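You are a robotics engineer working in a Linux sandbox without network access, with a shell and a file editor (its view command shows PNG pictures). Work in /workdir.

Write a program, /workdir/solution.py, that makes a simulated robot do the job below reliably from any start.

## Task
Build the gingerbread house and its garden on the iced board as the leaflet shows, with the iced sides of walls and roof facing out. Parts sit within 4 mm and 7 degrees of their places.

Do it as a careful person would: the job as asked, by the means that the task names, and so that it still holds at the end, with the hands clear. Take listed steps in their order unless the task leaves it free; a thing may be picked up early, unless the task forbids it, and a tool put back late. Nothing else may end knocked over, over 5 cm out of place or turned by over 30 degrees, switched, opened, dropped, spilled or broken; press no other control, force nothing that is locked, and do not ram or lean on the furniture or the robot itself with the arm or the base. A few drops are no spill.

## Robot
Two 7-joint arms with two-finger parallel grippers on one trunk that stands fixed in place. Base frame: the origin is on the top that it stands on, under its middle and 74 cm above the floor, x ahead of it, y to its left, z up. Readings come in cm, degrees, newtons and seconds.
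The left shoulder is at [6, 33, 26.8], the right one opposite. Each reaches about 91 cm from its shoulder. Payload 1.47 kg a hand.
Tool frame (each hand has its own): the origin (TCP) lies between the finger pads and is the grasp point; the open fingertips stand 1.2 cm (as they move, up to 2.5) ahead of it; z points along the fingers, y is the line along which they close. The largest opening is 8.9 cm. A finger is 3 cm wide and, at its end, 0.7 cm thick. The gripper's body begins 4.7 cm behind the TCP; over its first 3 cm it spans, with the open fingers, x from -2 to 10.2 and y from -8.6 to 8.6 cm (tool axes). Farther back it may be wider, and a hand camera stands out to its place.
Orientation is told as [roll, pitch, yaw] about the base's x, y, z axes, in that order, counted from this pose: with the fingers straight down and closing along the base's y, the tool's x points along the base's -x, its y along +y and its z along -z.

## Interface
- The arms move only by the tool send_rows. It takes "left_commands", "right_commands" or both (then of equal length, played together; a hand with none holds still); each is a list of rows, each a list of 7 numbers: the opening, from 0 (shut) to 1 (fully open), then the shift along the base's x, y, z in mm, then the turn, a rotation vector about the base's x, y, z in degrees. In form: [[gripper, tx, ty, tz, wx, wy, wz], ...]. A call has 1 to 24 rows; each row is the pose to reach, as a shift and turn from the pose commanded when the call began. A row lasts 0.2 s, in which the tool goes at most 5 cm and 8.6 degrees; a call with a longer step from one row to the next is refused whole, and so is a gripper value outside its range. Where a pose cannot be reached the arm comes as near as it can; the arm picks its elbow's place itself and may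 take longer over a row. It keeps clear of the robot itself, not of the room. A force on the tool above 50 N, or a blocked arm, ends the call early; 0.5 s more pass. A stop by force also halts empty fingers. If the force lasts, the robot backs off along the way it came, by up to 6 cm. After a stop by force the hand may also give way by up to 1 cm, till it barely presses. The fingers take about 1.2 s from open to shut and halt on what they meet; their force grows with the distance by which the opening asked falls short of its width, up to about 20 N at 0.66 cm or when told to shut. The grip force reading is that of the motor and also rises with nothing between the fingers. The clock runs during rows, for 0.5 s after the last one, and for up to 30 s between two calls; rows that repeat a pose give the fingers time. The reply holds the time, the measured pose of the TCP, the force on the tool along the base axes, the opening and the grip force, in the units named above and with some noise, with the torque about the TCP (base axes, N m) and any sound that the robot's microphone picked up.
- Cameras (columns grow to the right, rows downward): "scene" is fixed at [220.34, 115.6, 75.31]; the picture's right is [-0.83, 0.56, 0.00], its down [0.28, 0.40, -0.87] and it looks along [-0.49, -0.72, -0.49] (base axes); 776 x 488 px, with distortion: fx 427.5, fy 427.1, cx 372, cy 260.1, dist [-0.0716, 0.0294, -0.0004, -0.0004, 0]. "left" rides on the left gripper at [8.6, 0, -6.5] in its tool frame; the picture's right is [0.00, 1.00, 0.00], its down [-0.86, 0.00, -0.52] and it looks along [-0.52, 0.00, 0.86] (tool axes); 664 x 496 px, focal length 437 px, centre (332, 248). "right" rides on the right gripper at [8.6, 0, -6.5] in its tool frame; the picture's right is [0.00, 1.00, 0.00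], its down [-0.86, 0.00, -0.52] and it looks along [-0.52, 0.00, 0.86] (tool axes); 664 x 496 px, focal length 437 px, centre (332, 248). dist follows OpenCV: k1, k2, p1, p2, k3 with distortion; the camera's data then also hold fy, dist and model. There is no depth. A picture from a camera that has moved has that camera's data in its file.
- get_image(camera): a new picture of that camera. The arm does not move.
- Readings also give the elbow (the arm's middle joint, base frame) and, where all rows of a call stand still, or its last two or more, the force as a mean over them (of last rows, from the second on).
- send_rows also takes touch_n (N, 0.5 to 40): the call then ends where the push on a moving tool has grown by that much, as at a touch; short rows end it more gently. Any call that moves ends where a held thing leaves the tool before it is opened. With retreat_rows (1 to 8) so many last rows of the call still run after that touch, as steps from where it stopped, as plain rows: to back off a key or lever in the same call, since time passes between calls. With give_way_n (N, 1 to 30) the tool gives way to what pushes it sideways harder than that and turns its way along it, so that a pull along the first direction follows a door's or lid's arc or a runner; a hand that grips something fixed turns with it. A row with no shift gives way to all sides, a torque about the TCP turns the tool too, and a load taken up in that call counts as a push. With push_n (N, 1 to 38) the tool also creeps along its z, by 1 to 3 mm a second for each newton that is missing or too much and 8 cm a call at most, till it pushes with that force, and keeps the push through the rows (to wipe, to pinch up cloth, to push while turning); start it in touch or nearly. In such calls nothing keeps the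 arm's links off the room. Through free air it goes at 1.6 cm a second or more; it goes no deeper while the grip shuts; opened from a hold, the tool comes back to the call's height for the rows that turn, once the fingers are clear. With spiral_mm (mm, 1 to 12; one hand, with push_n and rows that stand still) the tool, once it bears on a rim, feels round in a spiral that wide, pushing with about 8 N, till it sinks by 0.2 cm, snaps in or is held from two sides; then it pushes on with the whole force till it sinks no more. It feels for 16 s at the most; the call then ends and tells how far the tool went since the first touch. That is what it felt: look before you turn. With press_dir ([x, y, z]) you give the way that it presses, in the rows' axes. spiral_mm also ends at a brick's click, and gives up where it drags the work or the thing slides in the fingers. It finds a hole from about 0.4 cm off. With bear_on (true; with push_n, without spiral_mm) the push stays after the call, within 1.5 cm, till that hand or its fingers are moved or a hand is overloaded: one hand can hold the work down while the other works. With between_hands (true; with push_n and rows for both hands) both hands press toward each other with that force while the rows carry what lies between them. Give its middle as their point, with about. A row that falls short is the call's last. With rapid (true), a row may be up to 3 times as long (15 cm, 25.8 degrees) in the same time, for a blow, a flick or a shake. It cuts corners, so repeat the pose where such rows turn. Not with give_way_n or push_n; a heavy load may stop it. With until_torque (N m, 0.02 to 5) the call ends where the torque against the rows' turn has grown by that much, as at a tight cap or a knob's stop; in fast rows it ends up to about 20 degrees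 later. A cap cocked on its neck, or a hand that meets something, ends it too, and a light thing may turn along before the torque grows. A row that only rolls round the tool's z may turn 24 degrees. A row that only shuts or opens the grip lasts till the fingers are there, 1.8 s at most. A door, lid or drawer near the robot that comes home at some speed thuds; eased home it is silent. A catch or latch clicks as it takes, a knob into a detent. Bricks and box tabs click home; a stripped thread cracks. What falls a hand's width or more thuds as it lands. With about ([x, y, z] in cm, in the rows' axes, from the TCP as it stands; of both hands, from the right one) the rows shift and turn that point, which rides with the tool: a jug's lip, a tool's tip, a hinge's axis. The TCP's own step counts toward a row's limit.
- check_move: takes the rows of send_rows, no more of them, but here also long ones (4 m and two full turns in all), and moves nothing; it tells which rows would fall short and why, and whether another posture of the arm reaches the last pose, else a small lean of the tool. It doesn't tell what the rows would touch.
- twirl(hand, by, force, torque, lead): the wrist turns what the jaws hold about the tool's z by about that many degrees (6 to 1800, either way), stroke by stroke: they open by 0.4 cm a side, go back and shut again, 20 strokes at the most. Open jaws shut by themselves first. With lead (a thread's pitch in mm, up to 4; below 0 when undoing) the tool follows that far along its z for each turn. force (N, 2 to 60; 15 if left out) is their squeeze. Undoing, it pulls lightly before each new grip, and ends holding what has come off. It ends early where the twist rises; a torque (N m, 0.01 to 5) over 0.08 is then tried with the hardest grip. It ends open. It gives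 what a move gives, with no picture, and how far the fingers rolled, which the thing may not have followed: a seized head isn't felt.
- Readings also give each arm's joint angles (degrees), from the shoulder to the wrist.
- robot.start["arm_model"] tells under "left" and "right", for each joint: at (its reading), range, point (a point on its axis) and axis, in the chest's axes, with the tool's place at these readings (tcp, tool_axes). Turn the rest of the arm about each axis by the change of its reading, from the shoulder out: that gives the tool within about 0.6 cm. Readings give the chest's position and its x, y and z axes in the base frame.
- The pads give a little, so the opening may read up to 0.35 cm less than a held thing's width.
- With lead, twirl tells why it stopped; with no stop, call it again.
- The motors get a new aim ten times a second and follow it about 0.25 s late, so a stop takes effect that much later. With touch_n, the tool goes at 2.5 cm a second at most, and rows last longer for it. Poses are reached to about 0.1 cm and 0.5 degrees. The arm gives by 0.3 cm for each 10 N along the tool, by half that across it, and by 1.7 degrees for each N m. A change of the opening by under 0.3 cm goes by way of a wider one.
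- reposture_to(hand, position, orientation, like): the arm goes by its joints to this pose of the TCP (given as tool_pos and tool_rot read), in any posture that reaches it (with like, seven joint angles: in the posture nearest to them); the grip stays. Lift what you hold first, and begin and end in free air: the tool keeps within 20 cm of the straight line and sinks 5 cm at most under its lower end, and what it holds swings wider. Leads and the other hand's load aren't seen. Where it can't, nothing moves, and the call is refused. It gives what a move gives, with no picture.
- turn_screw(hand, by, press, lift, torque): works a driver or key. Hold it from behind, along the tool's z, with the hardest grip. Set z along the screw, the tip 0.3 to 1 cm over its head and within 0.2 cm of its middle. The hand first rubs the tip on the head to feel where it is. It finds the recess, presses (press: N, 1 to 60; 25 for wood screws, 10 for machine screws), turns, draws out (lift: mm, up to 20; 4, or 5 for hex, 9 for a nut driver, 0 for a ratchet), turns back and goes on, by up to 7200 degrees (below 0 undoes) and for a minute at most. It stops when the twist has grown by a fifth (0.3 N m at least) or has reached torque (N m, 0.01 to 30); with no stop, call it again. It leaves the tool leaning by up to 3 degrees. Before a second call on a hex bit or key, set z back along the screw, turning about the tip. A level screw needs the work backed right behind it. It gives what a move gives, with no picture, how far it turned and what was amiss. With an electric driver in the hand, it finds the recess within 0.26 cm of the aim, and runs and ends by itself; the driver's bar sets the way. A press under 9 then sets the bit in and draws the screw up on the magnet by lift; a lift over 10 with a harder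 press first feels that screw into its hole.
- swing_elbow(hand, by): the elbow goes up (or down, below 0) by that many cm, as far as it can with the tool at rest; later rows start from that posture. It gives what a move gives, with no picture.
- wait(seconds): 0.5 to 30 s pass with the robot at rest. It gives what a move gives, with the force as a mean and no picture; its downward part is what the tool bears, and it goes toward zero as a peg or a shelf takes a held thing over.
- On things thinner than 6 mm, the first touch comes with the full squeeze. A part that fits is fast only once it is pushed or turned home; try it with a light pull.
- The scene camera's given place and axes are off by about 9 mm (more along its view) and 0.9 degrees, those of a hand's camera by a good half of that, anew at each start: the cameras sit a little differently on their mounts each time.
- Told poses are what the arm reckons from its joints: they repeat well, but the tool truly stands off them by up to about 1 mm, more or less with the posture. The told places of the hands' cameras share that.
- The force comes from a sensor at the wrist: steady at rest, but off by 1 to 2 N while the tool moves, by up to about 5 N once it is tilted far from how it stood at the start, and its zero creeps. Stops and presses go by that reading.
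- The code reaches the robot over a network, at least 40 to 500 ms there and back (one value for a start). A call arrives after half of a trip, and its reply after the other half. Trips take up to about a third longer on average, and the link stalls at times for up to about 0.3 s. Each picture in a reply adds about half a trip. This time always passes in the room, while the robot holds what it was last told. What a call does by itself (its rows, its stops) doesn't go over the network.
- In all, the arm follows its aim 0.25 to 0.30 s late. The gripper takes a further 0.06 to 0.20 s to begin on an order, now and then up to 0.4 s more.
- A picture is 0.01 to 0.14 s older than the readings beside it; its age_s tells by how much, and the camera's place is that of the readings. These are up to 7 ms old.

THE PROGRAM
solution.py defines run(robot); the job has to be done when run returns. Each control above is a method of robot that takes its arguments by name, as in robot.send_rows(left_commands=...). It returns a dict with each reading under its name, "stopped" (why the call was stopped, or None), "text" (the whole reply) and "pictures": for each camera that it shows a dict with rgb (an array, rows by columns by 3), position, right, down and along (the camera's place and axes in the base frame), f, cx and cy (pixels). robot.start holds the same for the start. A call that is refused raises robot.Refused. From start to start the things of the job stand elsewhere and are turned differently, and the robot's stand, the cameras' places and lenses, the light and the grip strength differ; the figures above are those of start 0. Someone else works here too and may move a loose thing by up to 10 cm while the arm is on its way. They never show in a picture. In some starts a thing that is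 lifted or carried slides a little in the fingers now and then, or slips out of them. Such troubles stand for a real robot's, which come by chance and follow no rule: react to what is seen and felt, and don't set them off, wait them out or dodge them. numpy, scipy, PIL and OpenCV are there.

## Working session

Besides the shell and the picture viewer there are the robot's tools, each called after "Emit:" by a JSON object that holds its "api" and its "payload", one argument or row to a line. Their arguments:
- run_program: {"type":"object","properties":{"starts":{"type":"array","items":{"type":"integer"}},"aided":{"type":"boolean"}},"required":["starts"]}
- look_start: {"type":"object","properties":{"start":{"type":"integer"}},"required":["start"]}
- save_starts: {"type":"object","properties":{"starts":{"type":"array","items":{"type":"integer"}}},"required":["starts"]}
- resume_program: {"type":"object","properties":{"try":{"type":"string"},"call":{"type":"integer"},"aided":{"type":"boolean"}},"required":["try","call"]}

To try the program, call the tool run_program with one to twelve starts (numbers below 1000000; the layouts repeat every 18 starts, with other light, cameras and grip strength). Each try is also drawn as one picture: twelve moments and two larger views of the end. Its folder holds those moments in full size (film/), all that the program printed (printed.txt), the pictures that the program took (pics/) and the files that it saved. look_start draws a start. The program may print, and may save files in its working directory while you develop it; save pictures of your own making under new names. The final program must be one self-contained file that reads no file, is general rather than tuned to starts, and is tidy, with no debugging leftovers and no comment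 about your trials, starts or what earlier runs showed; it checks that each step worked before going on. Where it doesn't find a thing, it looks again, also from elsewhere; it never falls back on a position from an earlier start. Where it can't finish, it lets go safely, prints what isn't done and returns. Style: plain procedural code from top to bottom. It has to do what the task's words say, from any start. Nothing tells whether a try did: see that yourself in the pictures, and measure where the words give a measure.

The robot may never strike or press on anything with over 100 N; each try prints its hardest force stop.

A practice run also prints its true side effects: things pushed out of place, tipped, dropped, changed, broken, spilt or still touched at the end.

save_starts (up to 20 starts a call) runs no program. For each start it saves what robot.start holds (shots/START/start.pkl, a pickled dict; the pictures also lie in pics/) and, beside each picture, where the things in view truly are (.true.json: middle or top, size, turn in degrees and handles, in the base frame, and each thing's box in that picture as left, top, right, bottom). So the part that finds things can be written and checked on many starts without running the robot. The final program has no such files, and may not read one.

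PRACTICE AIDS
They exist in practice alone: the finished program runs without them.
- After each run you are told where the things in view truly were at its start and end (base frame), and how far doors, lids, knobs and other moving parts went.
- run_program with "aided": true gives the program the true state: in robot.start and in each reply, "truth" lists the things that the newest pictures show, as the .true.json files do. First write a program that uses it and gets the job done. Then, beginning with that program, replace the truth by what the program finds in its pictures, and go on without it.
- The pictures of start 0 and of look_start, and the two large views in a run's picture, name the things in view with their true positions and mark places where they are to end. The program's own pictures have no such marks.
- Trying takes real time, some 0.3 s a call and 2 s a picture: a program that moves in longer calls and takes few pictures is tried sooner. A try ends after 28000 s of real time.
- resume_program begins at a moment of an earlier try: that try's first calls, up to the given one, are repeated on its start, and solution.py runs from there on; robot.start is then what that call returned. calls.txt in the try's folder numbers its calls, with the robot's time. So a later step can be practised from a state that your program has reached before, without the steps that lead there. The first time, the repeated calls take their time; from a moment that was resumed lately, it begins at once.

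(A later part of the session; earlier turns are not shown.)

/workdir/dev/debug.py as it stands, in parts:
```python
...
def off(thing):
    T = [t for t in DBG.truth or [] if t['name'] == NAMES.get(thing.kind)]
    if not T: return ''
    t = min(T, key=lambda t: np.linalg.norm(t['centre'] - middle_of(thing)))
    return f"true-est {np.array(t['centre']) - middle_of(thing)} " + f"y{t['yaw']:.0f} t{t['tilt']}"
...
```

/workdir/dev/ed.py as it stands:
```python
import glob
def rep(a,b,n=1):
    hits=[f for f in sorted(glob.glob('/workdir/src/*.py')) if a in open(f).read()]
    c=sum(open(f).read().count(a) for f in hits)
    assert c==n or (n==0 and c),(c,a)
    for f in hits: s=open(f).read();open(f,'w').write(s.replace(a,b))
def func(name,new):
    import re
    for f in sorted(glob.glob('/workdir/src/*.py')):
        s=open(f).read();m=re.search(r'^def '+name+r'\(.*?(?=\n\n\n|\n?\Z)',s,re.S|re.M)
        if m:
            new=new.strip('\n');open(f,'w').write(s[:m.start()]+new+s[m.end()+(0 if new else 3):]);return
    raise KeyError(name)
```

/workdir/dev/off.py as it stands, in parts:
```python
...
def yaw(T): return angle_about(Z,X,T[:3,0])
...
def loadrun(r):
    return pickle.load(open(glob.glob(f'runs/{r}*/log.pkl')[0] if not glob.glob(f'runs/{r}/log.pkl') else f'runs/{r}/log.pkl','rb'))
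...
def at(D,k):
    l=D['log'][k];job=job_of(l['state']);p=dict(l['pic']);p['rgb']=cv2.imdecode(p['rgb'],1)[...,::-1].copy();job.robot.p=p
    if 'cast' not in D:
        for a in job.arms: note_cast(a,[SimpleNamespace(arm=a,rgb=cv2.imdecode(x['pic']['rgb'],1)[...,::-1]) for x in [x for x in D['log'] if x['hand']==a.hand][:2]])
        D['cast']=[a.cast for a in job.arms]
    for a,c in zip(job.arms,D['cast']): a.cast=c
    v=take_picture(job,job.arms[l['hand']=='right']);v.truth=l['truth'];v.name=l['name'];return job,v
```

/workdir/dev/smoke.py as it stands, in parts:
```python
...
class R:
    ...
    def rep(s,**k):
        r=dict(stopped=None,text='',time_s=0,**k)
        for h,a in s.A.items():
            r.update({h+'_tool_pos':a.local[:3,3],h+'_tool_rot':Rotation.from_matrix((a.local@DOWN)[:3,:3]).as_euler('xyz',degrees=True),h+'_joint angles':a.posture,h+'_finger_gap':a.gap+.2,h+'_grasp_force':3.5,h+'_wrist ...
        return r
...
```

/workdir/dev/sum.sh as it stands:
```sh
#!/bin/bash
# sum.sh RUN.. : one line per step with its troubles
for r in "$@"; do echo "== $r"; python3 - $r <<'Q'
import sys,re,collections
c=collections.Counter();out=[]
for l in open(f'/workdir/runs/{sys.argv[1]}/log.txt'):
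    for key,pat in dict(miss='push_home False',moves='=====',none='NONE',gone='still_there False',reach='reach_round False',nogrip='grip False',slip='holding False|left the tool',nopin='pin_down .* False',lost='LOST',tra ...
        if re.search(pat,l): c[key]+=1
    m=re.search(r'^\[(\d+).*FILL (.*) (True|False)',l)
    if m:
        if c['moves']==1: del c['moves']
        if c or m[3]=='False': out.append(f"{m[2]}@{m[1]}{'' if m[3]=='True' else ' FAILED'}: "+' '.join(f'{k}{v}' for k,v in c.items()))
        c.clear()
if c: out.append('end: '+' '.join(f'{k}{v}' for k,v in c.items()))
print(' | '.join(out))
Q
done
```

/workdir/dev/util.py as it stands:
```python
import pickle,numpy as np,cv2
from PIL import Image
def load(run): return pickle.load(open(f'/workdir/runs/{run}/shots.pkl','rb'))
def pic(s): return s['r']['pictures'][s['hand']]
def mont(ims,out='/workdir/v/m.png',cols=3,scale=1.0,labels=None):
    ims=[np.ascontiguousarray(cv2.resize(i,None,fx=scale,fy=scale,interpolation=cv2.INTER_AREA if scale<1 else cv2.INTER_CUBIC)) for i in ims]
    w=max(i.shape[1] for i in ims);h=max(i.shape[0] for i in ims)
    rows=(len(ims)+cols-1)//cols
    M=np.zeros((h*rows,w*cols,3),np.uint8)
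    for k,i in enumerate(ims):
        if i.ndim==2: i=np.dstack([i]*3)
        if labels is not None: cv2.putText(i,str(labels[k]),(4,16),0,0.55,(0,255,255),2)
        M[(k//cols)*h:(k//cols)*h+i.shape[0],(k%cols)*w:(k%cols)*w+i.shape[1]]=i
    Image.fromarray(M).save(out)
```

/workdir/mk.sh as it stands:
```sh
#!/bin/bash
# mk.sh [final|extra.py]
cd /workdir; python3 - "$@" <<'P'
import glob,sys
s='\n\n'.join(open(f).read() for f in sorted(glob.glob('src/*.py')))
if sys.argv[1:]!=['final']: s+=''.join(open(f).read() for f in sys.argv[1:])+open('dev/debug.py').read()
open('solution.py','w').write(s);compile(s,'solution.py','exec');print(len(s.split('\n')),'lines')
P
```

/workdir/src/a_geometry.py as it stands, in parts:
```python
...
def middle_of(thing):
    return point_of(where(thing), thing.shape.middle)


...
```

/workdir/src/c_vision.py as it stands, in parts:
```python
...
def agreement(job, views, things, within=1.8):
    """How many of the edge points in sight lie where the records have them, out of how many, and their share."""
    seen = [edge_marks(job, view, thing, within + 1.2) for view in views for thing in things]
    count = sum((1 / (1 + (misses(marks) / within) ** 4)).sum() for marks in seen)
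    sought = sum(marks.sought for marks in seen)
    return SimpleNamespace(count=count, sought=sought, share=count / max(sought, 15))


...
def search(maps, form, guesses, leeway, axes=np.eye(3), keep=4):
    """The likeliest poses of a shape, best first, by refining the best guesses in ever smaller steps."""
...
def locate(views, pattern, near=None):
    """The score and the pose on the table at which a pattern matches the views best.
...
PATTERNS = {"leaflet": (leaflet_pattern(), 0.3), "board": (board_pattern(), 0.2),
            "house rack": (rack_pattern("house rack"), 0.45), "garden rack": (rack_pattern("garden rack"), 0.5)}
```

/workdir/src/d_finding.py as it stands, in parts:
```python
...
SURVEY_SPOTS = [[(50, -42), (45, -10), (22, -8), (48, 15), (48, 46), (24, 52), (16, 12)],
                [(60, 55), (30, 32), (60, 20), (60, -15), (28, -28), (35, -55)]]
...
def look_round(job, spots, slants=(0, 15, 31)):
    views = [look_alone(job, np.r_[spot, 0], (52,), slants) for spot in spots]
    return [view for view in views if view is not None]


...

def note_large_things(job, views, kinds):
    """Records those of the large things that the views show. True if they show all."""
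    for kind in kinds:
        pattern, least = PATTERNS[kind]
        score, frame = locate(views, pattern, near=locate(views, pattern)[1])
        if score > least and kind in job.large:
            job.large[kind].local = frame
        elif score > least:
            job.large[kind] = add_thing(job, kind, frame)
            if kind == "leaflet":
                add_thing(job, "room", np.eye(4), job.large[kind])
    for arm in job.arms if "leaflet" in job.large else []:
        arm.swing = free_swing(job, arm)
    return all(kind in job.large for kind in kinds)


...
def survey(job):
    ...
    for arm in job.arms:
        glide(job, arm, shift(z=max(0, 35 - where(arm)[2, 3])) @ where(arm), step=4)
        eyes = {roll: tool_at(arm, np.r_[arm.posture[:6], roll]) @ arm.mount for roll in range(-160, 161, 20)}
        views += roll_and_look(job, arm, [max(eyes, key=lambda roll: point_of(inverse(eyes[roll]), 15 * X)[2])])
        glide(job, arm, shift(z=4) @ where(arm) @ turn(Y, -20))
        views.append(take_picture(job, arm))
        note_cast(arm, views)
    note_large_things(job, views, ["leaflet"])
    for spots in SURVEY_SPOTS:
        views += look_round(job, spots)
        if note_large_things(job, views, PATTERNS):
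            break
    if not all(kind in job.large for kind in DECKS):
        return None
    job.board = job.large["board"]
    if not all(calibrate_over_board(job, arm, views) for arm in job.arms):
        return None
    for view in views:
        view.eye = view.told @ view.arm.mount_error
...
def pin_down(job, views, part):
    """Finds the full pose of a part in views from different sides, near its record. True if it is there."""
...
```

```bash
cd /workdir && cat > dev/t40.py <<'E'
exec(open('dev/off.py').read())
for r in sys.argv[1:]:
    D=loadrun(r);ks=[k for k,l in enumerate(D['log']) if k<14 and not any(t[0]=='board' for t in l['state']['things'])]
    V=[at(D,k)[1] for k in ks]
    out=[]
    for kind,(p,least) in PATTERNS.items():
        s,F=locate(V,p);out.append(f'{kind} {s:.2f}/{least} {F[:2,3]} {yaw(F):.0f}')
    print(r,len(ks),*[np.round(c,2) for c in D['cast']],' | '.join(out),flush=True)
E
export OMP_NUM_THREADS=1; (python3 dev/t40.py 033_start64 033_start60 033_start56 033_start61 033_start65 033_start68 033_start69 033_start71 > /tmp/a.txt 2>&1 &  python3 dev/t40.py 032_start18 032_start19 032_start22 032_start23 032_start27 032_start31 032_start39 032_start44 > /tmp/b.txt 2>&1; wait); cat /tmp/a.txt /tmp/b.txt
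cat > dev/t41.py <<'E'
exec(open('dev/off.py').read())
import re
for r in sys.argv[1:]:
    D=loadrun(r)
    for l in open(f'runs/{r}/log.txt'):
        m=re.search(r'p(\d+)\] pin_down (.*?) (True|False) \[(.*?)\]',l)
        if not m: continue
        k=int(m[1]);job,v1=at(D,k);v0=at(D,k-1)[1];mid=np.array(m[4].split(),float)
        P=[t for t in job.things if t.kind==m[2]];p=min(P,key=lambda t:np.linalg.norm(middle_of(t)-mid))
        ok=pin_down(job,[v0,v1],p);a=agreement(job,[v0,v1],[p])
        print(r,k,m[2],m[3],ok,f'{a.share:.2f}',middle_of(p)-mid,'' if str(ok)==m[3] else '<<<<<',flush=True)
E
(python3 dev/t41.py 033_start60 033_start56 033_start61 033_start65 033_start68 033_start69 033_start71 > /tmp/a.txt 2>&1 &  python3 dev/t41.py 032_start18 032_start19 032_start22 032_start23 032_start27 032_start31 032_start39 032_start44 > /tmp/b.txt 2>&1; wait); cat /tmp/a.txt /tmp/b.txt
```

```text
033_start64 11 [-0.    0.01 -0.  ] [ 0.19 -0.03 -0.17] leaflet 0.37/0.3 [28.8 -1.2] 92 | board 0.26/0.2 [41.2 -3.2] 92 | house rack 0.53/0.45 [ 42.4 -34. ] 88 | garden rack 0.67/0.5 [45.6 33.2] 76
033_start60 11 [-0.08  0.01  0.06] [ 0.03  0.   -0.03] leaflet 0.39/0.3 [32.8 28. ] 92 | board 0.36/0.2 [54.4 20.4] 80 | house rack 0.61/0.45 [ 49.2 -10. ] 92 | garden rack 0.76/0.5 [52.  50.8] 92
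033_start56 11 [ 0.02 -0.   -0.01] [ 0.05  0.02 -0.06] leaflet 0.52/0.3 [27.6 -1.6] 96 | board 0.36/0.2 [45.2 -7.2] 92 | house rack 0.58/0.45 [ 44.  -37.6] 88 | garden rack 0.74/0.5 [47.6 26.8] 84
033_start61 11 [-0.04  0.    0.03] [ 0.01  0.   -0.02] leaflet 0.44/0.3 [28.  -3.2] 92 | board 0.27/0.2 [43.2 -3.2] 92 | house rack 0.56/0.45 [ 48.4 -33.6] 92 | garden rack 0.66/0.5 [44.8 28.4] 84
033_start65 11 [-0.02  0.    0.01] [-0.01  0.    0.01] leaflet 0.42/0.3 [26.4  0. ] 88 | board 0.41/0.2 [48.4  1.6] -4 | house rack 0.57/0.45 [ 45.2 -28. ] 68 | garden rack 0.79/0.5 [46.4 30.4] 92
033_start68 11 [ 0.02  0.01 -0.02] [ 0.04  0.   -0.04] leaflet 0.46/0.3 [29.2 -4.4] 88 | board 0.35/0.2 [ 49.2 -13.2] 92 | house rack 0.54/0.45 [ 43.2 -46.8] 100 | garden rack 0.73/0.5 [47.2 16.4] 92
033_start69 11 [ 0.01  0.01 -0.02] [ 0.02  0.01 -0.02] leaflet 0.39/0.3 [27.2  2. ] 88 | board 0.36/0.2 [48.8  6.4] 84 | house rack 0.57/0.45 [ 45.2 -24.8] 100 | garden rack 0.76/0.5 [46.8 35.6] 92
033_start71 11 [ 0.01  0.   -0.02] [ 0.1   0.01 -0.11] leaflet 0.49/0.3 [27.2 -3.6] 88 | board 0.37/0.2 [48.4 -6.8] -4 | house rack 0.60/0.45 [ 43.2 -33.6] 88 | garden rack 0.76/0.5 [47.2 26. ] 92
032_start18 11 [ 0.04 -0.01 -0.03] [ 0.03  0.01 -0.04] leaflet 0.42/0.3 [25.2  3.2] 88 | board 0.34/0.2 [43.6  5.6] 104 | house rack 0.55/0.45 [ 44. -26.] 88 | garden rack 0.77/0.5 [45.6 37.2] 92
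032_start19 11 [-0.01  0.    0.01] [ 0.1  0.  -0.1] leaflet 0.46/0.3 [28.8 -2. ] 88 | board 0.30/0.2 [43.6  2. ] 88 | house rack 0.60/0.45 [ 44.4 -27.6] 84 | garden rack 0.70/0.5 [47.2 31.2] 92
032_start22 11 [ 0.01  0.01 -0.01] [ 0.02  0.01 -0.03] leaflet 0.48/0.3 [27.2  3.2] 92 | board 0.33/0.2 [46. -6.] 92 | house rack 0.50/0.45 [ 45.6 -35.2] 92 | garden rack 0.77/0.5 [46.8 26.4] 92
032_start23 11 [ 0.02  0.   -0.02] [ 0.08 -0.01 -0.06] leaflet 0.50/0.3 [27.2 -2.4] 88 | board 0.44/0.2 [41.2 -2.8] 88 | house rack 0.63/0.45 [ 46.4 -33.2] 88 | garden rack 0.74/0.5 [47.6 26.4] 92
032_start27 11 [ 0.    0.   -0.01] [ 0.02 -0.   -0.01] leaflet 0.47/0.3 [27.6 -2. ] 88 | board 0.30/0.2 [43.2  1.2] 88 | house rack 0.56/0.45 [ 45.2 -33.6] 100 | garden rack 0.78/0.5 [46.4 32. ] 92
032_start31 11 [ 0.01  0.01 -0.01] [ 0.07  0.02 -0.08] leaflet 0.42/0.3 [26.8 -4.4] 88 | board 0.24/0.2 [46.4 -5.2] 8 | house rack 0.68/0.45 [ 44.4 -34.8] 76 | garden rack 0.63/0.5 [44.8 26.8] 92
032_start39 11 [ 0.02 -0.01 -0.02] [ 0.05  0.   -0.06] leaflet 0.48/0.3 [27.2 -4.8] 92 | board 0.37/0.2 [46.  -3.2] 92 | house rack 0.55/0.45 [ 47.6 -33.2] 100 | garden rack 0.79/0.5 [47.2 27.2] 92
032_start44 11 [ 0.03  0.01 -0.03] [ 0.05  0.   -0.05] leaflet 0.38/0.3 [ 31.2 -21.6] 132 | board 0.35/0.2 [40. -6.] 136 | house rack 0.73/0.45 [ 62.8 -28. ] 124 | garden rack 0.72/0.5 [21.6 16. ] 136
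033_start60 18 chimney False True 0.62 [-0.  0.  0.] <<<<<
033_start60 20 chimney False False 0.44 [-0.    0.14 -0.19] 
033_start60 29 chimney False True 0.83 [-0.17  2.01 -2.6 ] <<<<<
033_start60 37 chimney False False 0.20 [-0.57 -0.1   0.  ] 
033_start60 39 chimney False False 0.14 [ 0. -0. -0.] 
033_start60 41 cane True True 0.87 [-0. -0.  0.] 
033_start60 43 cane True True 0.91 [ 0. -0. -0.] 
033_start60 109 chimney False False 0.50 [ 0.03 -0.03  0.03] 
033_start60 117 chimney False True 0.67 [ 0.46 -0.9   1.8 ] <<<<<
033_start60 119 chimney False False 0.00 [0. 0. 0.] 
033_start60 128 chimney True True 0.87 [0. 0. 0.] 
033_start56 18 chimney True True 0.83 [ 0. -0. -0.] 
033_start56 20 cane True True 0.87 [ 0. -0. -0.] 
033_start56 22 cane True True 0.90 [-0. -0. -0.] 
033_start56 68 roof False False 0.82 [ 0.02 -0.03 -0.02] 
033_start56 79 chimney False False 0.00 [ 0.  0. -0.] 
033_start56 89 chimney True True 0.83 [-0.  0.  0.] 
033_start56 195 orange gumdrop False False 0.00 [0. 0. 0.] 
033_start56 198 orange gumdrop True True 1.00 [-0. -0. -0.] 
033_start56 218 roof False False 0.94 [ 0.12 -0.76  0.83] 
033_start61 18 chimney True True 0.88 [ 0.  0. -0.] 
033_start61 20 cane True True 0.90 [ 0.01 -0.   -0.  ] 
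033_start61 22 cane True True 0.75 [ 0.02 -0.   -0.05] 
033_start61 85 chimney False False 0.00 [0. 0. 0.] 
033_start61 95 chimney True True 0.86 [ 0. -0.  0.] 
033_start61 105 chimney False False 0.73 [-0.12 -0.3  -0.21] 
033_start61 147 cane False False 0.66 [ 0.02  0.   -0.04] 
033_start61 150 cane True True 0.87 [-0.  0.  0.] 
033_start61 194 purple gumdrop True True 1.00 [ 0.01  0.   -0.  ] 
033_start65 18 chimney True True 0.88 [-0.  0.  0.] 
033_start65 20 cane True True 0.88 [ 0. -0. -0.] 
033_start65 22 cane True True 0.89 [ 0.  0. -0.] 
033_start68 18 chimney True True 0.85 [-0.01 -0.   -0.01] 
033_start68 20 cane True True 0.91 [0. 0. 0.] 
033_start68 22 cane True True 0.92 [ 0.  0. -0.] 
033_start68 153 cane False False 0.53 [-0.06  0.68  0.91] 
033_start68 156 cane True True 0.82 [ 0. -0.  0.] 
033_start68 175 orange gumdrop False False 0.00 [-0. -0.  0.] 
033_start69 18 chimney True True 0.79 [-0.   -0.    0.01] 
033_start69 20 cane True True 0.85 [-0.  0.  0.] 
033_start69 22 cane True True 0.91 [ 0.01  0.   -0.  ] 
033_start69 153 orange gumdrop False False 0.00 [ 0.16 -0.2  -0.  ] 
033_start69 156 orange gumdrop True True 0.99 [0. 0. 0.] 
033_start71 18 chimney True True 0.69 [-0.  0. -0.] 
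033_start71 20 cane True True 0.88 [0. 0. 0.] 
033_start71 22 cane True True 0.94 [ 0.  0. -0.] 
033_start71 91 chimney False False 0.53 [-0.04 -0.49 -0.09] 
032_start18 18 chimney True True 0.80 [-0.  0. -0.] 
032_start18 20 cane True True 0.90 [-0. -0.  0.] 
032_start18 22 cane True True 0.91 [0. 0. 0.] 
032_start18 179 purple gumdrop True True 0.98 [ 0. -0. -0.] 
032_start19 18 chimney True True 0.89 [0. 0. 0.] 
032_start19 20 cane True True 0.92 [ 0. -0. -0.] 
032_start19 22 cane True True 0.95 [-0.  0. -0.] 
032_start22 18 chimney True True 0.81 [-0.  0. -0.] 
032_start22 20 cane True True 0.91 [-0.  0. -0.] 
032_start22 22 cane True True 0.86 [ 0. -0.  0.] 
032_start23 18 chimney True True 0.85 [-0.  0.  0.] 
032_start23 20 cane True True 0.87 [ 0.  0. -0.] 
032_start23 22 cane True True 0.91 [ 0.  0. -0.] 
032_start23 85 chimney False False 0.33 [-0.07 -0.04 -0.69] 
032_start27 18 chimney True True 0.85 [ 0.  0. -0.] 
032_start27 20 cane True True 0.90 [ 0. -0. -0.] 
032_start27 22 cane True True 0.89 [-0.  0. -0.] 
032_start27 83 chimney False False 0.40 [-0.37  0.54 -0.82] 
032_start27 150 cane True True 0.58 [0.01 0.01 0.  ] 
032_start31 18 chimney True True 0.78 [-0.  0. -0.] 
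032_start31 20 cane True True 0.93 [-0.  0.  0.] 
032_start31 22 cane True True 0.92 [-0.   -0.01 -0.  ] 
032_start31 192 purple gumdrop True True 1.00 [-0. -0. -0.] 
032_start31 196 purple gumdrop False False 0.00 [-0.  0.  0.] 
032_start31 206 purple gumdrop True True 0.96 [ 0. -0. -0.] 
032_start39 18 chimney True True 0.83 [ 0.   -0.01 -0.  ] 
032_start39 20 cane True True 0.89 [-0.  0. -0.] 
032_start39 22 cane True True 0.94 [-0.  0. -0.] 
032_start44 18 chimney True True 0.90 [-0.   -0.01 -0.  ] 
032_start44 20 cane False False 0.44 [ 0.39 -0.77  0.92] 
032_start44 22 cane True True 0.91 [-0.   -0.01  0.  ] 
032_start44 24 cane False False 0.36 [0.16 0.26 1.52] 
032_start44 26 cane True True 0.89 [-0. -0.  0.] 
032_start44 124 cane False False 0.55 [ 0.91 -0.8  -0.13] 
032_start44 127 cane True True 0.88 [-0. -0.  0.] 
```

```bash
cd /workdir && python3 - <<'E'
exec(open('dev/ed.py').read())
rep('''def note_large_things(job, views, kinds):
    """Records those of the large things that the views show. True if they show all."""
    for kind in kinds:
        pattern, least = PATTERNS[kind]
''','''def note_large_things(job, views, kinds, strictness=1.0):
    """Records those of the large things that the views show. True if they show all."""
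    for kind in kinds:
        pattern, least = PATTERNS[kind][0], PATTERNS[kind][1] * strictness
''')
rep('''    for spots in SURVEY_SPOTS:
        views += look_round(job, spots)
        if note_large_things(job, views, PATTERNS):''','''    for spots, strictness in zip(SURVEY_SPOTS, (1.0, 0.75)):
        views += look_round(job, spots)
        if note_large_things(job, views, PATTERNS, strictness):''')
E
./mk.sh && python3 dev/lint.py && python3 dev/smoke.py 023_start7 2>&1 | tail -5; rm -rf keep/src_034; cp -r src keep/src_034; df -h /workdir | tail -1
```

```text
2163 lines
unused []
long []
The house and its garden are built.
[744 0s/120 p170] END
/dev/vda        252G  9.5G   72G  12% /
```

Emit:
{"api": "run_program", "payload": {
  "starts": [72,75,77,78,80,81,85,88]
}}

```text
start 72: the program ran to its end; ended at 1473 s after 964 calls; force stops 0; side effects: none; picture: runs/036_start72/film.png
truly, at the start (base frame, cm): iced board middle [44.2, 5.7, 0.9], turned 102.0 degrees; gable with doorway middle [42.6, -33.4, 6.2], turned 86.0 degrees; gable with window middle [35.2, -32.8, 6.2], turned 86.0 degrees; red door cookie middle [44.2, 40.6, 3.2], turned 91.0 degrees; chimney cookie middle [47.5, 21.4, 2.7], turned 116.0 degrees; side wall cookie middle [50.6, -34.0, 3.8], turned 86.0 degrees; roof cookie middle [43.7, -19.4, 4.4], turned 86.0 degrees; tree cookie with a foot middle [43.9, 27.5, 3.6], turned 91.0 degrees; tree cookie with a tip middle [37.9, 27.4, 3.8], turned 91.0 degrees; candy cane middle [40.3, 55.3, 0.5], turned -71.0 degrees; side wall cookie middle [51.7, -20.0, 3.8], turned 86.0 degrees; roof cookie middle [36.2, -18.8, 4.4], turned 86.0 degrees; tree cookie with a foot middle [43.8, 34.0, 3.6], turned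 91.0 degrees; tree cookie with a tip middle [37.8, 33.9, 3.8], turned 91.0 degrees; candy cane middle [61.3, 58.3, 0.5], turned -13.0 degrees; gumdrop middle [52.8, 34.2, 3.3], turned 91.0 degrees
truly, at the end (base frame, cm): iced board middle [44.2, 5.7, 0.9], turned 102.0 degrees; gable with doorway middle [44.9, 5.8, 6.2], turned 102.0 degrees; gable with window middle [36.8, 4.1, 6.2], turned -78.0 degrees; red door cookie middle [46.6, 8.0, 3.2], turned 12.0 degrees; chimney cookie middle [40.8, 4.9, 13.6], turned 102.0 degrees; roof cookie middle [41.6, 1.7, 9.5], turned 12.0 degrees; tree cookie with a foot middle [50.6, -2.7, 3.6], turned 102.0 degrees; tree cookie with a tip middle [50.5, -2.7, 5.0], turned 12.0 degrees; candy cane middle [41.3, -6.6, 4.6], turned -78.0 degrees; side wall cookie middle [39.8, 9.4, 3.8], turned -168.0 degrees; roof cookie middle [40.2, 8.2, 9.5], turned -168.0 degrees; tree cookie with a foot middle [46.6, 15.9, 3.6], turned -78.0 degrees; tree cookie with a tip middle [46.6, 15.8, 5.0], turned 12.0 degrees; candy cane middle [36.4, 15.7, 4.6], turned 102.0 degrees; gumdrop middle [53.0, 2.1, 2.1], turned 102.0 degrees; gumdrop middle [52.3, 5.5, 2.1], turned 103.0 degrees
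The house and its garden are built.
[964 1473s/2626 p195] END

start 75: the program ran to its end; ended at 1882 s after 1148 calls; force stops 0; side effects: none; picture: runs/036_start75/film.png
truly, at the start (base frame, cm): iced board middle [46.0, -2.8, 0.9], turned 91.0 degrees; gable with doorway middle [47.6, -40.3, 6.2], turned 99.0 degrees; gable with window middle [40.2, -41.5, 6.2], turned 99.0 degrees; red door cookie middle [45.5, 30.9, 3.2], turned 90.0 degrees; chimney cookie middle [44.0, 45.7, 1.3], turned -177.0 degrees; side wall cookie middle [55.5, -39.0, 3.8], turned 99.0 degrees; roof cookie middle [45.3, -26.5, 4.4], turned 99.0 degrees; tree cookie with a foot middle [45.1, 17.9, 3.6], turned 90.0 degrees; tree cookie with a tip middle [39.1, 17.9, 3.8], turned 90.0 degrees; candy cane middle [40.6, 50.7, 0.5], turned 56.0 degrees; side wall cookie middle [53.2, -25.2, 3.8], turned 99.0 degrees; roof cookie middle [37.9, -27.7, 4.4], turned 99.0 degrees; tree cookie with a foot middle [45.1, 24.4, 3.6], turned 90.0 degrees; tree cookie with a tip middle [39.1, 24.4, 3.8], turned 90.0 degrees; candy cane middle [26.9, 30.2, 0.5], turned 26.0 degrees; gumdrop middle [54.1, 24.4, 3.3], turned 90.0 degrees
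truly, at the end (base frame, cm): iced board middle [46.1, -2.8, 0.9], turned 91.0 degrees; gable with doorway middle [46.7, -2.7, 6.2], turned 91.0 degrees; gable with window middle [38.4, -2.9, 6.2], turned -89.0 degrees; red door cookie middle [48.8, -0.9, 3.2], turned 1.0 degrees; chimney cookie middle [42.7, -2.8, 13.6], turned 91.0 degrees; roof cookie middle [42.6, -6.2, 9.5], turned 1.0 degrees; tree cookie with a foot middle [50.8, -12.1, 3.6], turned 91.0 degrees; tree cookie with a tip middle [50.8, -12.1, 5.0], turned 1.0 degrees; candy cane middle [40.3, 8.4, 4.7], turned 91.0 degrees; side wall cookie middle [42.4, 1.8, 3.8], turned -179.0 degrees; roof cookie middle [42.5, 0.5, 9.5], turned -179.0 degrees; tree cookie with a foot middle [50.4, 6.9, 3.6], turned 91.0 degrees; tree cookie with a tip middle [50.4, 6.9, 5.0], turned 1.0 degrees; candy cane middle [40.8, -14.3, 4.6], turned -89.0 degrees; gumdrop middle [54.0, -7.9, 2.1], turned 91.0 degrees; gumdrop middle [53.9, -4.4, 2.1], turned -87.0 degrees
The house and its garden are built.
[1148 1882s/3145 p233] END

start 77: the program ran to its end; ended at 1712 s after 1050 calls; force stops 0; side effects: none; picture: runs/036_start77/film.png
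truly, at the start (base frame, cm): iced board middle [40.5, -3.1, 0.9], turned 90.0 degrees; gable with doorway middle [44.1, -40.2, 6.2], turned 87.0 degrees; gable with window middle [36.6, -39.8, 6.2], turned 87.0 degrees; red door cookie middle [45.0, 29.5, 3.2], turned 90.0 degrees; chimney cookie middle [42.6, 45.7, 2.1], turned -32.0 degrees; side wall cookie middle [52.1, -40.7, 3.8], turned 87.0 degrees; roof cookie middle [44.9, -26.3, 4.4], turned 87.0 degrees; tree cookie with a foot middle [44.5, 16.5, 3.6], turned 90.0 degrees; tree cookie with a tip middle [38.5, 16.5, 3.8], turned 90.0 degrees; candy cane middle [19.6, 34.8, 0.5], turned -42.0 degrees; side wall cookie middle [52.9, -26.7, 3.8], turned 87.0 degrees; roof cookie middle [37.4, -25.8, 4.4], turned 87.0 degrees; tree cookie with a foot middle [44.5, 23.0, 3.6], turned 90.0 degrees; tree cookie with a tip middle [38.5, 23.0, 3.8], turned 90.0 degrees; candy cane middle [61.2, 13.3, 0.5], turned 145.0 degrees; gumdrop middle [53.5, 23.0, 3.3], turned 90.0 degrees
truly, at the end (base frame, cm): iced board middle [40.5, -3.1, 0.9], turned 90.0 degrees; gable with doorway middle [41.0, -3.1, 6.2], turned 90.0 degrees; gable with window middle [32.9, -3.1, 6.2], turned -90.0 degrees; red door cookie middle [43.3, -1.3, 3.2], turned 0.0 degrees; chimney cookie middle [37.1, -3.1, 13.6], turned 90.0 degrees; side wall cookie middle [37.0, -7.7, 3.8], turned 0.0 degrees; roof cookie middle [37.2, -6.4, 9.5], turned 0.0 degrees; tree cookie with a foot middle [45.0, -12.6, 3.6], turned 90.0 degrees; tree cookie with a tip middle [45.0, -12.6, 5.0], turned 0.0 degrees; candy cane middle [35.1, -14.5, 4.6], turned -90.0 degrees; side wall cookie middle [37.1, 1.6, 3.8], turned 180.0 degrees; roof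 cookie middle [37.1, 0.3, 9.5], turned 180.0 degrees; tree cookie with a foot middle [45.1, 6.4, 3.6], turned 90.0 degrees; tree cookie with a tip middle [45.1, 6.4, 5.0], turned 0.0 degrees; candy cane middle [35.1, 8.3, 4.6], turned 90.0 degrees; gumdrop middle [48.4, -8.5, 2.1], turned 90.0 degrees
The house and its garden are built.
[1050 1712s/3065 p209] END

start 78: the program ran to its end; ended at 1963 s after 1095 calls; force stops 0; side effects: none; picture: runs/036_start78/film.png
truly, at the start (base frame, cm): iced board middle [54.2, 20.1, 0.9], turned 80.0 degrees; gable with doorway middle [48.2, -17.6, 6.2], turned 93.0 degrees; gable with window middle [40.7, -18.0, 6.2], turned 93.0 degrees; red door cookie middle [50.0, 54.5, 3.2], turned 90.0 degrees; chimney cookie middle [55.0, 27.2, 3.9], turned -122.0 degrees; side wall cookie middle [56.2, -17.1, 3.8], turned 93.0 degrees; roof cookie middle [47.4, -3.6, 4.4], turned 93.0 degrees; tree cookie with a foot middle [49.5, 41.5, 3.6], turned 90.0 degrees; tree cookie with a tip middle [43.5, 41.5, 3.8], turned 90.0 degrees; candy cane middle [31.4, 62.6, 0.5], turned 143.0 degrees; side wall cookie middle [55.4, -3.1, 3.8], turned 93.0 degrees; roof cookie middle [39.9, -4.0, 4.4], turned 93.0 degrees; tree cookie with a foot middle [49.5, 48.0, 3.6], turned 90.0 degrees; tree cookie with a tip middle [43.5, 48.0, 3.8], turned 90.0 degrees; candy cane middle [33.5, 56.7, 0.5], turned -144.0 degrees; gumdrop middle [58.5, 48.0, 3.3], turned 90.0 degrees
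truly, at the end (base frame, cm): iced board middle [54.2, 20.1, 0.9], turned 80.0 degrees; gable with doorway middle [54.6, 20.1, 6.2], turned 80.0 degrees; gable with window middle [46.7, 21.4, 6.2], turned -100.0 degrees; red door cookie middle [57.3, 21.5, 3.2], turned -10.0 degrees; chimney cookie middle [50.9, 20.7, 13.6], turned -100.0 degrees; roof cookie middle [50.2, 17.5, 9.5], turned -10.0 degrees; tree cookie with a foot middle [57.0, 10.0, 3.6], turned 80.0 degrees; tree cookie with a tip middle [57.0, 10.0, 5.0], turned -10.0 degrees; candy cane middle [50.7, 32.3, 4.6], turned 80.0 degrees; side wall cookie middle [51.6, 25.3, 3.8], turned 170.0 degrees; roof cookie middle [51.3, 24.0, 9.5], turned 170.0 degrees; tree cookie with a foot middle [60.2, 28.8, 3.6], turned 80.0 degrees; tree cookie with a tip middle [60.2, 28.8, 5.0], turned -10.0 degrees; candy cane middle [46.8, 9.8, 4.6], turned -100.0 degrees; gumdrop middle [60.9, 13.5, 2.1], turned -160.0 degrees; gumdrop middle [61.6, 17.0, 2.1], turned -99.0 degrees
The house and its garden are built.
[1095 1962s/3340 p206] END

start 80: the program ran to its end; ended at 1813 s after 1079 calls; force stops 0; side effects: none; picture: runs/036_start80/film.png
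truly, at the start (base frame, cm): iced board middle [40.3, -5.8, 0.9], turned 135.0 degrees; gable with doorway middle [65.6, -34.5, 6.2], turned 124.0 degrees; gable with window middle [59.4, -38.7, 6.2], turned 124.0 degrees; red door cookie middle [18.0, 17.3, 3.2], turned 135.0 degrees; chimney cookie middle [4.6, 10.1, 2.1], turned -136.0 degrees; side wall cookie middle [72.2, -30.0, 3.8], turned 124.0 degrees; roof cookie middle [57.7, -22.9, 4.4], turned 124.0 degrees; tree cookie with a foot middle [26.9, 7.8, 3.6], turned 135.0 degrees; tree cookie with a tip middle [22.6, 3.5, 3.8], turned 135.0 degrees; candy cane middle [36.3, 19.6, 0.5], turned -147.0 degrees; side wall cookie middle [64.3, -18.4, 3.8], turned 124.0 degrees; roof cookie middle [51.5, -27.2, 4.4], turned 124.0 degrees; tree cookie with a foot middle [22.3, 12.4, 3.6], turned 135.0 degrees; tree cookie with a tip middle [18.0, 8.1, 3.8], turned 135.0 degrees; candy cane middle [26.7, 31.2, 0.5], turned -126.0 degrees; gumdrop middle [28.6, 18.7, 3.3], turned 135.0 degrees
truly, at the end (base frame, cm): iced board middle [40.3, -5.8, 0.9], turned 135.0 degrees; gable with doorway middle [40.6, -5.5, 6.2], turned 135.0 degrees; gable with window middle [34.9, -11.3, 6.2], turned -45.0 degrees; red door cookie middle [40.9, -2.6, 3.2], turned -135.0 degrees; chimney cookie middle [37.8, -8.3, 13.6], turned 135.0 degrees; side wall cookie middle [41.1, -11.6, 3.8], turned 45.0 degrees; roof cookie middle [40.3, -10.5, 9.5], turned 45.0 degrees; tree cookie with a foot middle [50.2, -9.3, 3.6], turned 135.0 degrees; tree cookie with a tip middle [50.2, -9.3, 5.0], turned 45.0 degrees; candy cane middle [44.5, -17.8, 4.6], turned -45.0 degrees; side wall cookie middle [34.5, -5.0, 3.8], turned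 -135.0 degrees; roof cookie middle [35.6, -5.8, 9.5], turned -135.0 degrees; tree cookie with a foot middle [36.7, 4.1, 3.6], turned 135.0 degrees; tree cookie with a tip middle [36.7, 4.1, 5.0], turned 45.0 degrees; candy cane middle [28.3, -1.7, 4.6], turned 135.0 degrees; gumdrop middle [49.6, -4.0, 2.1], turned 135.0 degrees
The house and its garden are built.
[1079 1813s/3156 p195] END

start 81: the program ran to its end; ended at 1745 s after 920 calls; force stops 0; side effects: none; picture: runs/036_start81/film.png
truly, at the start (base frame, cm): iced board middle [43.5, 0.4, 0.9], turned 91.0 degrees; gable with doorway middle [45.0, -42.2, 6.2], turned 99.0 degrees; gable with window middle [37.6, -43.4, 6.2], turned 99.0 degrees; red door cookie middle [44.7, 35.4, 3.2], turned 93.0 degrees; chimney cookie middle [43.0, 47.7, 2.1], turned -62.0 degrees; side wall cookie middle [52.8, -40.9, 3.8], turned 99.0 degrees; roof cookie middle [42.7, -28.4, 4.4], turned 99.0 degrees; tree cookie with a foot middle [44.8, 22.4, 3.6], turned 93.0 degrees; tree cookie with a tip middle [38.8, 22.1, 3.8], turned 93.0 degrees; candy cane middle [58.0, 11.9, 0.5], turned 170.0 degrees; side wall cookie middle [50.5, -27.1, 3.8], turned 99.0 degrees; roof cookie middle [35.3, -29.6, 4.4], turned 99.0 degrees; tree cookie with a foot middle [44.5, 28.9, 3.6], turned 93.0 degrees; tree cookie with a tip middle [38.5, 28.6, 3.8], turned 93.0 degrees; candy cane middle [22.6, 30.1, 0.5], turned -62.0 degrees; gumdrop middle [53.5, 29.3, 3.3], turned 93.0 degrees
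truly, at the end (base frame, cm): iced board middle [43.5, 0.4, 0.9], turned 91.0 degrees; gable with doorway middle [43.9, 0.4, 6.2], turned 91.0 degrees; gable with window middle [35.9, 0.3, 6.2], turned -89.0 degrees; red door cookie middle [46.3, 2.2, 3.2], turned 0.0 degrees; chimney cookie middle [40.0, 0.3, 13.6], turned -89.0 degrees; side wall cookie middle [40.1, -4.3, 3.8], turned 1.0 degrees; roof cookie middle [40.1, -3.0, 9.5], turned 1.0 degrees; tree cookie with a foot middle [48.1, -9.1, 3.6], turned 91.0 degrees; tree cookie with a tip middle [48.2, -9.1, 5.0], turned 0.0 degrees; candy cane middle [37.9, 11.6, 4.7], turned 91.0 degrees; side wall cookie middle [40.0, 5.0, 3.8], turned -179.0 degrees; roof cookie middle [40.0, 3.7, 9.5], turned -179.0 degrees; tree cookie with a foot middle [47.9, 9.9, 3.6], turned 90.0 degrees; tree cookie with a tip middle [47.9, 9.9, 5.0], turned 0.0 degrees; candy cane middle [38.2, -11.1, 4.6], turned -89.0 degrees; gumdrop middle [51.4, -5.0, 2.1], turned 91.0 degrees
The house and its garden are built.
[920 1744s/2966 p186] END

start 85: the program ran to its end; ended at 1515 s after 959 calls; force stops 0; side effects: none; picture: runs/036_start85/film.png
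truly, at the start (base frame, cm): iced board middle [46.3, -4.9, 0.9], turned 6.0 degrees; gable with doorway middle [41.3, -41.0, 6.2], turned 77.0 degrees; gable with window middle [34.0, -39.3, 6.2], turned 77.0 degrees; red door cookie middle [43.4, 31.1, 3.2], turned 89.0 degrees; chimney cookie middle [62.5, 17.8, 2.1], turned -100.0 degrees; side wall cookie middle [49.0, -42.9, 3.8], turned 77.0 degrees; roof cookie middle [44.5, -27.4, 4.4], turned 77.0 degrees; tree cookie with a foot middle [42.7, 18.1, 3.6], turned 89.0 degrees; tree cookie with a tip middle [36.7, 18.2, 3.8], turned 89.0 degrees; candy cane middle [31.5, 24.0, 0.5], turned 173.0 degrees; side wall cookie middle [52.3, -29.3, 3.8], turned 77.0 degrees; roof cookie middle [37.2, -25.7, 4.4], turned 77.0 degrees; tree cookie with a foot middle [42.8, 24.6, 3.6], turned 89.0 degrees; tree cookie with a tip middle [36.8, 24.7, 3.8], turned 89.0 degrees; candy cane middle [62.3, 28.3, 0.5], turned 1.0 degrees; gumdrop middle [51.8, 24.5, 3.3], turned 89.0 degrees
truly, at the end (base frame, cm): iced board middle [46.3, -4.9, 0.9], turned 6.0 degrees; gable with doorway middle [46.3, -5.6, 6.2], turned 6.0 degrees; gable with window middle [45.5, 2.7, 6.2], turned -174.0 degrees; red door cookie middle [48.3, -7.6, 3.2], turned -84.0 degrees; chimney cookie middle [45.9, -1.5, 13.6], turned 6.0 degrees; roof cookie middle [42.6, -1.8, 9.5], turned -84.0 degrees; tree cookie with a foot middle [37.3, -10.3, 3.6], turned -174.0 degrees; tree cookie with a tip middle [37.2, -10.3, 5.0], turned -84.0 degrees; candy cane middle [56.9, 1.6, 4.7], turned 5.0 degrees; side wall cookie middle [50.5, -1.0, 3.8], turned 96.0 degrees; roof cookie middle [49.2, -1.1, 9.5], turned 96.0 degrees; tree cookie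 with a foot middle [56.1, -8.5, 3.6], turned -174.0 degrees; tree cookie with a tip middle [56.1, -8.4, 5.0], turned 96.0 degrees; candy cane middle [34.4, -0.5, 4.6], turned -174.0 degrees; gumdrop middle [41.6, -13.3, 2.1], turned 6.0 degrees; gumdrop middle [45.2, -12.9, 2.1], turned -174.0 degrees
The house and its garden are built.
[959 1515s/2516 p182] END

start 88: the program ran to its end; ended at 1563 s after 1056 calls; force stops 0; side effects: none; picture: runs/036_start88/film.png
truly, at the start (base frame, cm): iced board middle [47.5, -4.4, 0.9], turned 12.0 degrees; gable with doorway middle [45.2, -40.7, 6.2], turned 80.0 degrees; gable with window middle [37.8, -39.4, 6.2], turned 80.0 degrees; red door cookie middle [45.0, 29.5, 3.2], turned 90.0 degrees; chimney cookie middle [33.7, 21.2, 2.1], turned -102.0 degrees; side wall cookie middle [53.0, -42.2, 3.8], turned 80.0 degrees; roof cookie middle [47.7, -27.0, 4.4], turned 80.0 degrees; tree cookie with a foot middle [44.5, 16.5, 3.6], turned 90.0 degrees; tree cookie with a tip middle [38.5, 16.5, 3.8], turned 90.0 degrees; candy cane middle [32.9, 50.0, 0.5], turned 128.0 degrees; side wall cookie middle [55.6, -28.4, 3.8], turned 80.0 degrees; roof cookie middle [40.3, -25.6, 4.4], turned 80.0 degrees; tree cookie with a foot middle [44.5, 23.0, 3.6], turned 90.0 degrees; tree cookie with a tip middle [38.5, 23.0, 3.8], turned 90.0 degrees; candy cane middle [50.6, 47.0, 0.5], turned 19.0 degrees; gumdrop middle [53.5, 23.0, 3.3], turned 90.0 degrees
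truly, at the end (base frame, cm): iced board middle [47.5, -4.4, 0.9], turned 12.0 degrees; gable with doorway middle [47.6, -5.1, 6.2], turned 13.0 degrees; gable with window middle [45.9, 3.1, 6.2], turned -168.0 degrees; red door cookie middle [49.9, -6.7, 3.2], turned -78.0 degrees; chimney cookie middle [46.7, -1.0, 13.6], turned 12.0 degrees; roof cookie middle [43.5, -1.7, 9.5], turned -78.0 degrees; tree cookie with a foot middle [39.2, -10.9, 3.6], turned 12.0 degrees; tree cookie with a tip middle [39.2, -10.9, 5.0], turned -78.0 degrees; candy cane middle [57.5, 3.3, 4.6], turned 12.0 degrees; side wall cookie middle [51.3, 0.0, 3.8], turned 102.0 degrees; roof cookie middle [50.0, -0.3, 9.5], turned 102.0 degrees; tree cookie with a foot middle [57.8, -6.8, 3.6], turned -168.0 degrees; tree cookie with a tip middle [57.9, -6.7, 5.0], turned -78.0 degrees; candy cane middle [35.2, -1.5, 4.6], turned -168.0 degrees; gumdrop middle [43.9, -13.2, 2.1], turned 12.0 degrees; gumdrop middle [47.4, -12.5, 2.1], turned -167.0 degrees
The house and its garden are built.
[1056 1563s/2576 p198] END
```

```bash
cd /workdir; dev/sum.sh $(cd runs; ls -d 036*); python3 dev/legs.py 036 | tail -20; ls runs/036_start72 runs/036_start72/film; cat dev/chk.py
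```

```text
== 036_start72
gable with the window@165: nopin2 off2 moves2 | door@341: miss1 | left candy cane@703: moves2 refused2 | right candy cane@776: moves2 off1 | gumdrop 1@821: miss2 | gumdrop 2@867: miss1 | gumdrop 3@910: miss1 | gumdrop 4@958: miss1
== 036_start75
right wall@192: miss1 | gable with the doorway@244: miss1 | door@295: miss1 | chimney@475: moves3 | left tree foot@693: miss18 | right tree foot@744: miss1 | left candy cane@923: moves2 | right candy cane@989: moves2 | gumdrop 4@1139: miss1
== 036_start77
gable with the window@121: miss1 | gable with the doorway@273: miss2 | door@345: miss3 | left tree foot@541: miss3 | left candy cane@793: moves3 refused1 | right candy cane@901: moves4 reach1 slip1 nogrip1 | gumdrop 4@1041: miss1
== 036_start78
gable with the window@172: moves2 miss1 | left roof@414: miss1 | chimney@552: moves2 gone1 reach1 nopin2 | left tree foot@627: miss2 | right tree foot@686: miss1 | left candy cane@865: moves2 | right candy cane@939: moves2 | end: off1
== 036_start80
gable with the window@116: off1 | gable with the doorway@256: miss1 | left tree foot@474: miss1 | left candy cane@701: moves2 refused4 miss1 | right candy cane@846: moves4 none1 refused19 | gumdrop 1@892: miss1 | gumdrop 2@937: miss1 | gumdrop 4@1071: moves2 refused24 travel1 slip1 unput1
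== 036_start81
left tree foot@454: miss1 | left candy cane@675: moves2 refused6 | right candy cane@775: moves3 reach1 nopin2 miss1 | gumdrop 1@817: miss1
== 036_start85
left wall@155: off1 | right wall@227: miss2 | left tree foot@491: miss1 | left candy cane@714: moves2 | right candy cane@784: moves2 | gumdrop 2@864: miss1 | gumdrop 4@951: miss1
== 036_start88
gable with the window@165: miss5 | gable with the doorway@340: miss4 | door@446: miss5 | left tree foot@635: miss1 off1 | left candy cane@864: moves2 | gumdrop 1@945: miss2
036_start81 604 l REF [ 2. 18. 46.  2.] [ -18.  -20.   25.  161. -166.  -37.   22.] [ -16.  -35.   18.  148. -169.  -66.   22.] [21. 29.  9.] [21. 29. 22.]
036_start81 605 l REF [ 2. 18. 46.  4.] [ -18.  -20.   25.  161. -166.  -37.   22.] [ -17.  -28.   22.  155. -168.  -52.   22.] [21. 29.  9.] [22. 29. 15.]
036_start81 607 l REF [ 3. 18. 46.  4.] [ -18.  -24.   24.  158. -167.  -45.   22.] [ -17.  -28.   22.  155. -168.  -52.   22.] [22. 29. 12.] [22. 29. 15.]
036_start81 609 l REF [ 2. 18. 46.  2.] [  -5.  -26.   13.  155. -173.  -51.   30.] [ -16.  -35.   18.  148. -169.  -66.   22.] [22. 29. 15.] [21. 29. 22.]
036_start81 610 l REF [ 3. 18. 46.  3.] [  -5.  -26.   13.  155. -173.  -51.   30.] [ -10.  -31.   15.  152. -171.  -59.   26.] [22. 29. 15.] [21. 29. 19.]
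036_start81 612 l REF [ 2. 18. 46.  2.] [   1.  -29.    8.  151. -175.  -58.   34.] [ -16.  -35.   18.  148. -169.  -66.   22.] [21. 29. 19.] [21. 29. 22.]
036_start81 817 r slow3.0 [21. 19.  8.  9.] [ 26.  15. -26. 115.  44.  66.  56.] [ 33. -51. -39. 117. -30. 104.  88.] [ 54. -20.  16.] [ 30. -52.  39.]
036_start88 11 l  off12 el7 [20. 20. 23.  5.] [ 79. -46. -50. 111. -14. 101.  91.] [ 69. -75. -37. 113. -47. 128. -66.] [38. 27. 39.] [30. 52. 39.]
036_start88 168 l  off14 el8 [19. 20. 15.  5.] [ 56. -46. -33. 116. -19. 100. -36.] [ 71. -77. -36. 112. -49. 130. -64.] [35. 32. 41.] [30. 52. 39.]
036_start88 215 l  off9 el5 [20. 20. 20.  5.] [ 39. -22. -18.  95.  -9. 110.  -9.] [ 66. -73. -38. 113. -46. 126. -68.] [37. 27. 47.] [30. 52. 39.]
036_start88 262 l  off15 el8 [19. 20. 20.  5.] [ 56. -46. -32. 116. -19. 100. -36.] [ 71. -77. -36. 112. -49. 130. -64.] [35. 32. 41.] [30. 52. 39.]
036_start88 574 l  off15 el8 [21. 20. 48.  5.] [ 55. -33. -18. 106. -24. 100.  -6.] [ 71. -77. -36. 112. -49. 130. -64.] [38. 25. 48.] [30. 52. 39.]
036_start88 634 l  off16 el8 [21. 20. 20.  5.] [ 41. -35. -13. 114.   2.  94.   3.] [ 68. -66. -36. 102. -44. 129. -70.] [33. 19. 44.] [30. 52. 44.]
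036_start88 635 l  off9 el5 [21. 20. 42.  5.] [ 52. -56. -39. 104. -36. 119. -82.] [ 66. -73. -38. 113. -46. 126. -68.] [30. 52. 44.] [30. 52. 39.]
036_start88 711 l  off15 el8 [19. 20.  7.  5.] [ 56. -46. -33. 116. -19. 100. -36.] [ 71. -77. -36. 112. -49. 130. -64.] [35. 32. 41.] [30. 52. 39.]
036_start88 742 l  off15 el8 [19. 20. 31.  5.] [ 57. -46. -33. 116. -20. 100. -36.] [ 71. -77. -36. 112. -49. 130. -64.] [35. 32. 41.] [30. 52. 39.]
036_start88 1051 l  off15 el8 [19. 20. 26.  5.] [ 55. -46. -32. 116. -19. 100. -36.] [ 71. -77. -36. 112. -49. 130. -64.] [35. 33. 42.] [30. 52. 39.]
1804 [[ 1.15  2.45  3.16  2.78]
 [ 2.24  4.68  5.47  4.85]
 [10.15  8.64  6.41  6.73]]
runs/036_start72:
calls.txt
film
film.png
log.pkl
log.txt
pics
printed.txt
solution.py

runs/036_start72/film:
00_0s.png
01_39s.png
02_109s.png
03_159s.png
04_225s.png
05_352s.png
06_491s.png
07_751s.png
08_884s.png
09_1041s.png
10_1282s.png
11_1473s.png
# chk.py RUNPREFIX : true end poses against the places (aided runs)
exec(open('dev/off.py').read())
N={'back gable':'gable with window','front gable':'gable with doorway','wall':'side wall cookie','roof':'roof cookie','door':'red door cookie','chimney':'chimney cookie','tree foot':'tree cookie with a foot','tree tip':'tree cookie with a tip','cane':'candy cane','purple gumdrop':'gumdrop','orange gumdrop':'gumdrop'}
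for f in sorted(glob.glob(f'runs/{sys.argv[1]}*/log.pkl')):
    D=pickle.load(open(f,'rb'));T=[t for l in D['log'][::-1] for t in l['truth'] or []]
    b=[t for t in T if t['name']=='iced board'][0];B=shift(*b['centre'][:2])@turn(Z,b['yaw']);o=[]
    for s in leaflet_steps():
        P=B@s.poses[0];m=point_of(P,SHAPES[s.kind].middle)
        t=next((t for t in T if t['name']==N[s.kind] and np.linalg.norm(t['centre']-m)<1.5),None)
        if t is None: o.append(s.name+' MISSING');continue
        dy=(t['yaw']-yaw(P)+180)%360-180;dy=0 if 'gum' in s.kind else (dy+90)%180-90 if len(s.poses)>1 else dy
        o.append(f"{s.kind[:2]}{np.linalg.norm(t['centre']-m)*10:.1f}/{abs(dy):.0f}/{abs(t['tilt']-(50 if s.kind=='roof' else 0))}")
    print(f[5:16],*o)
```

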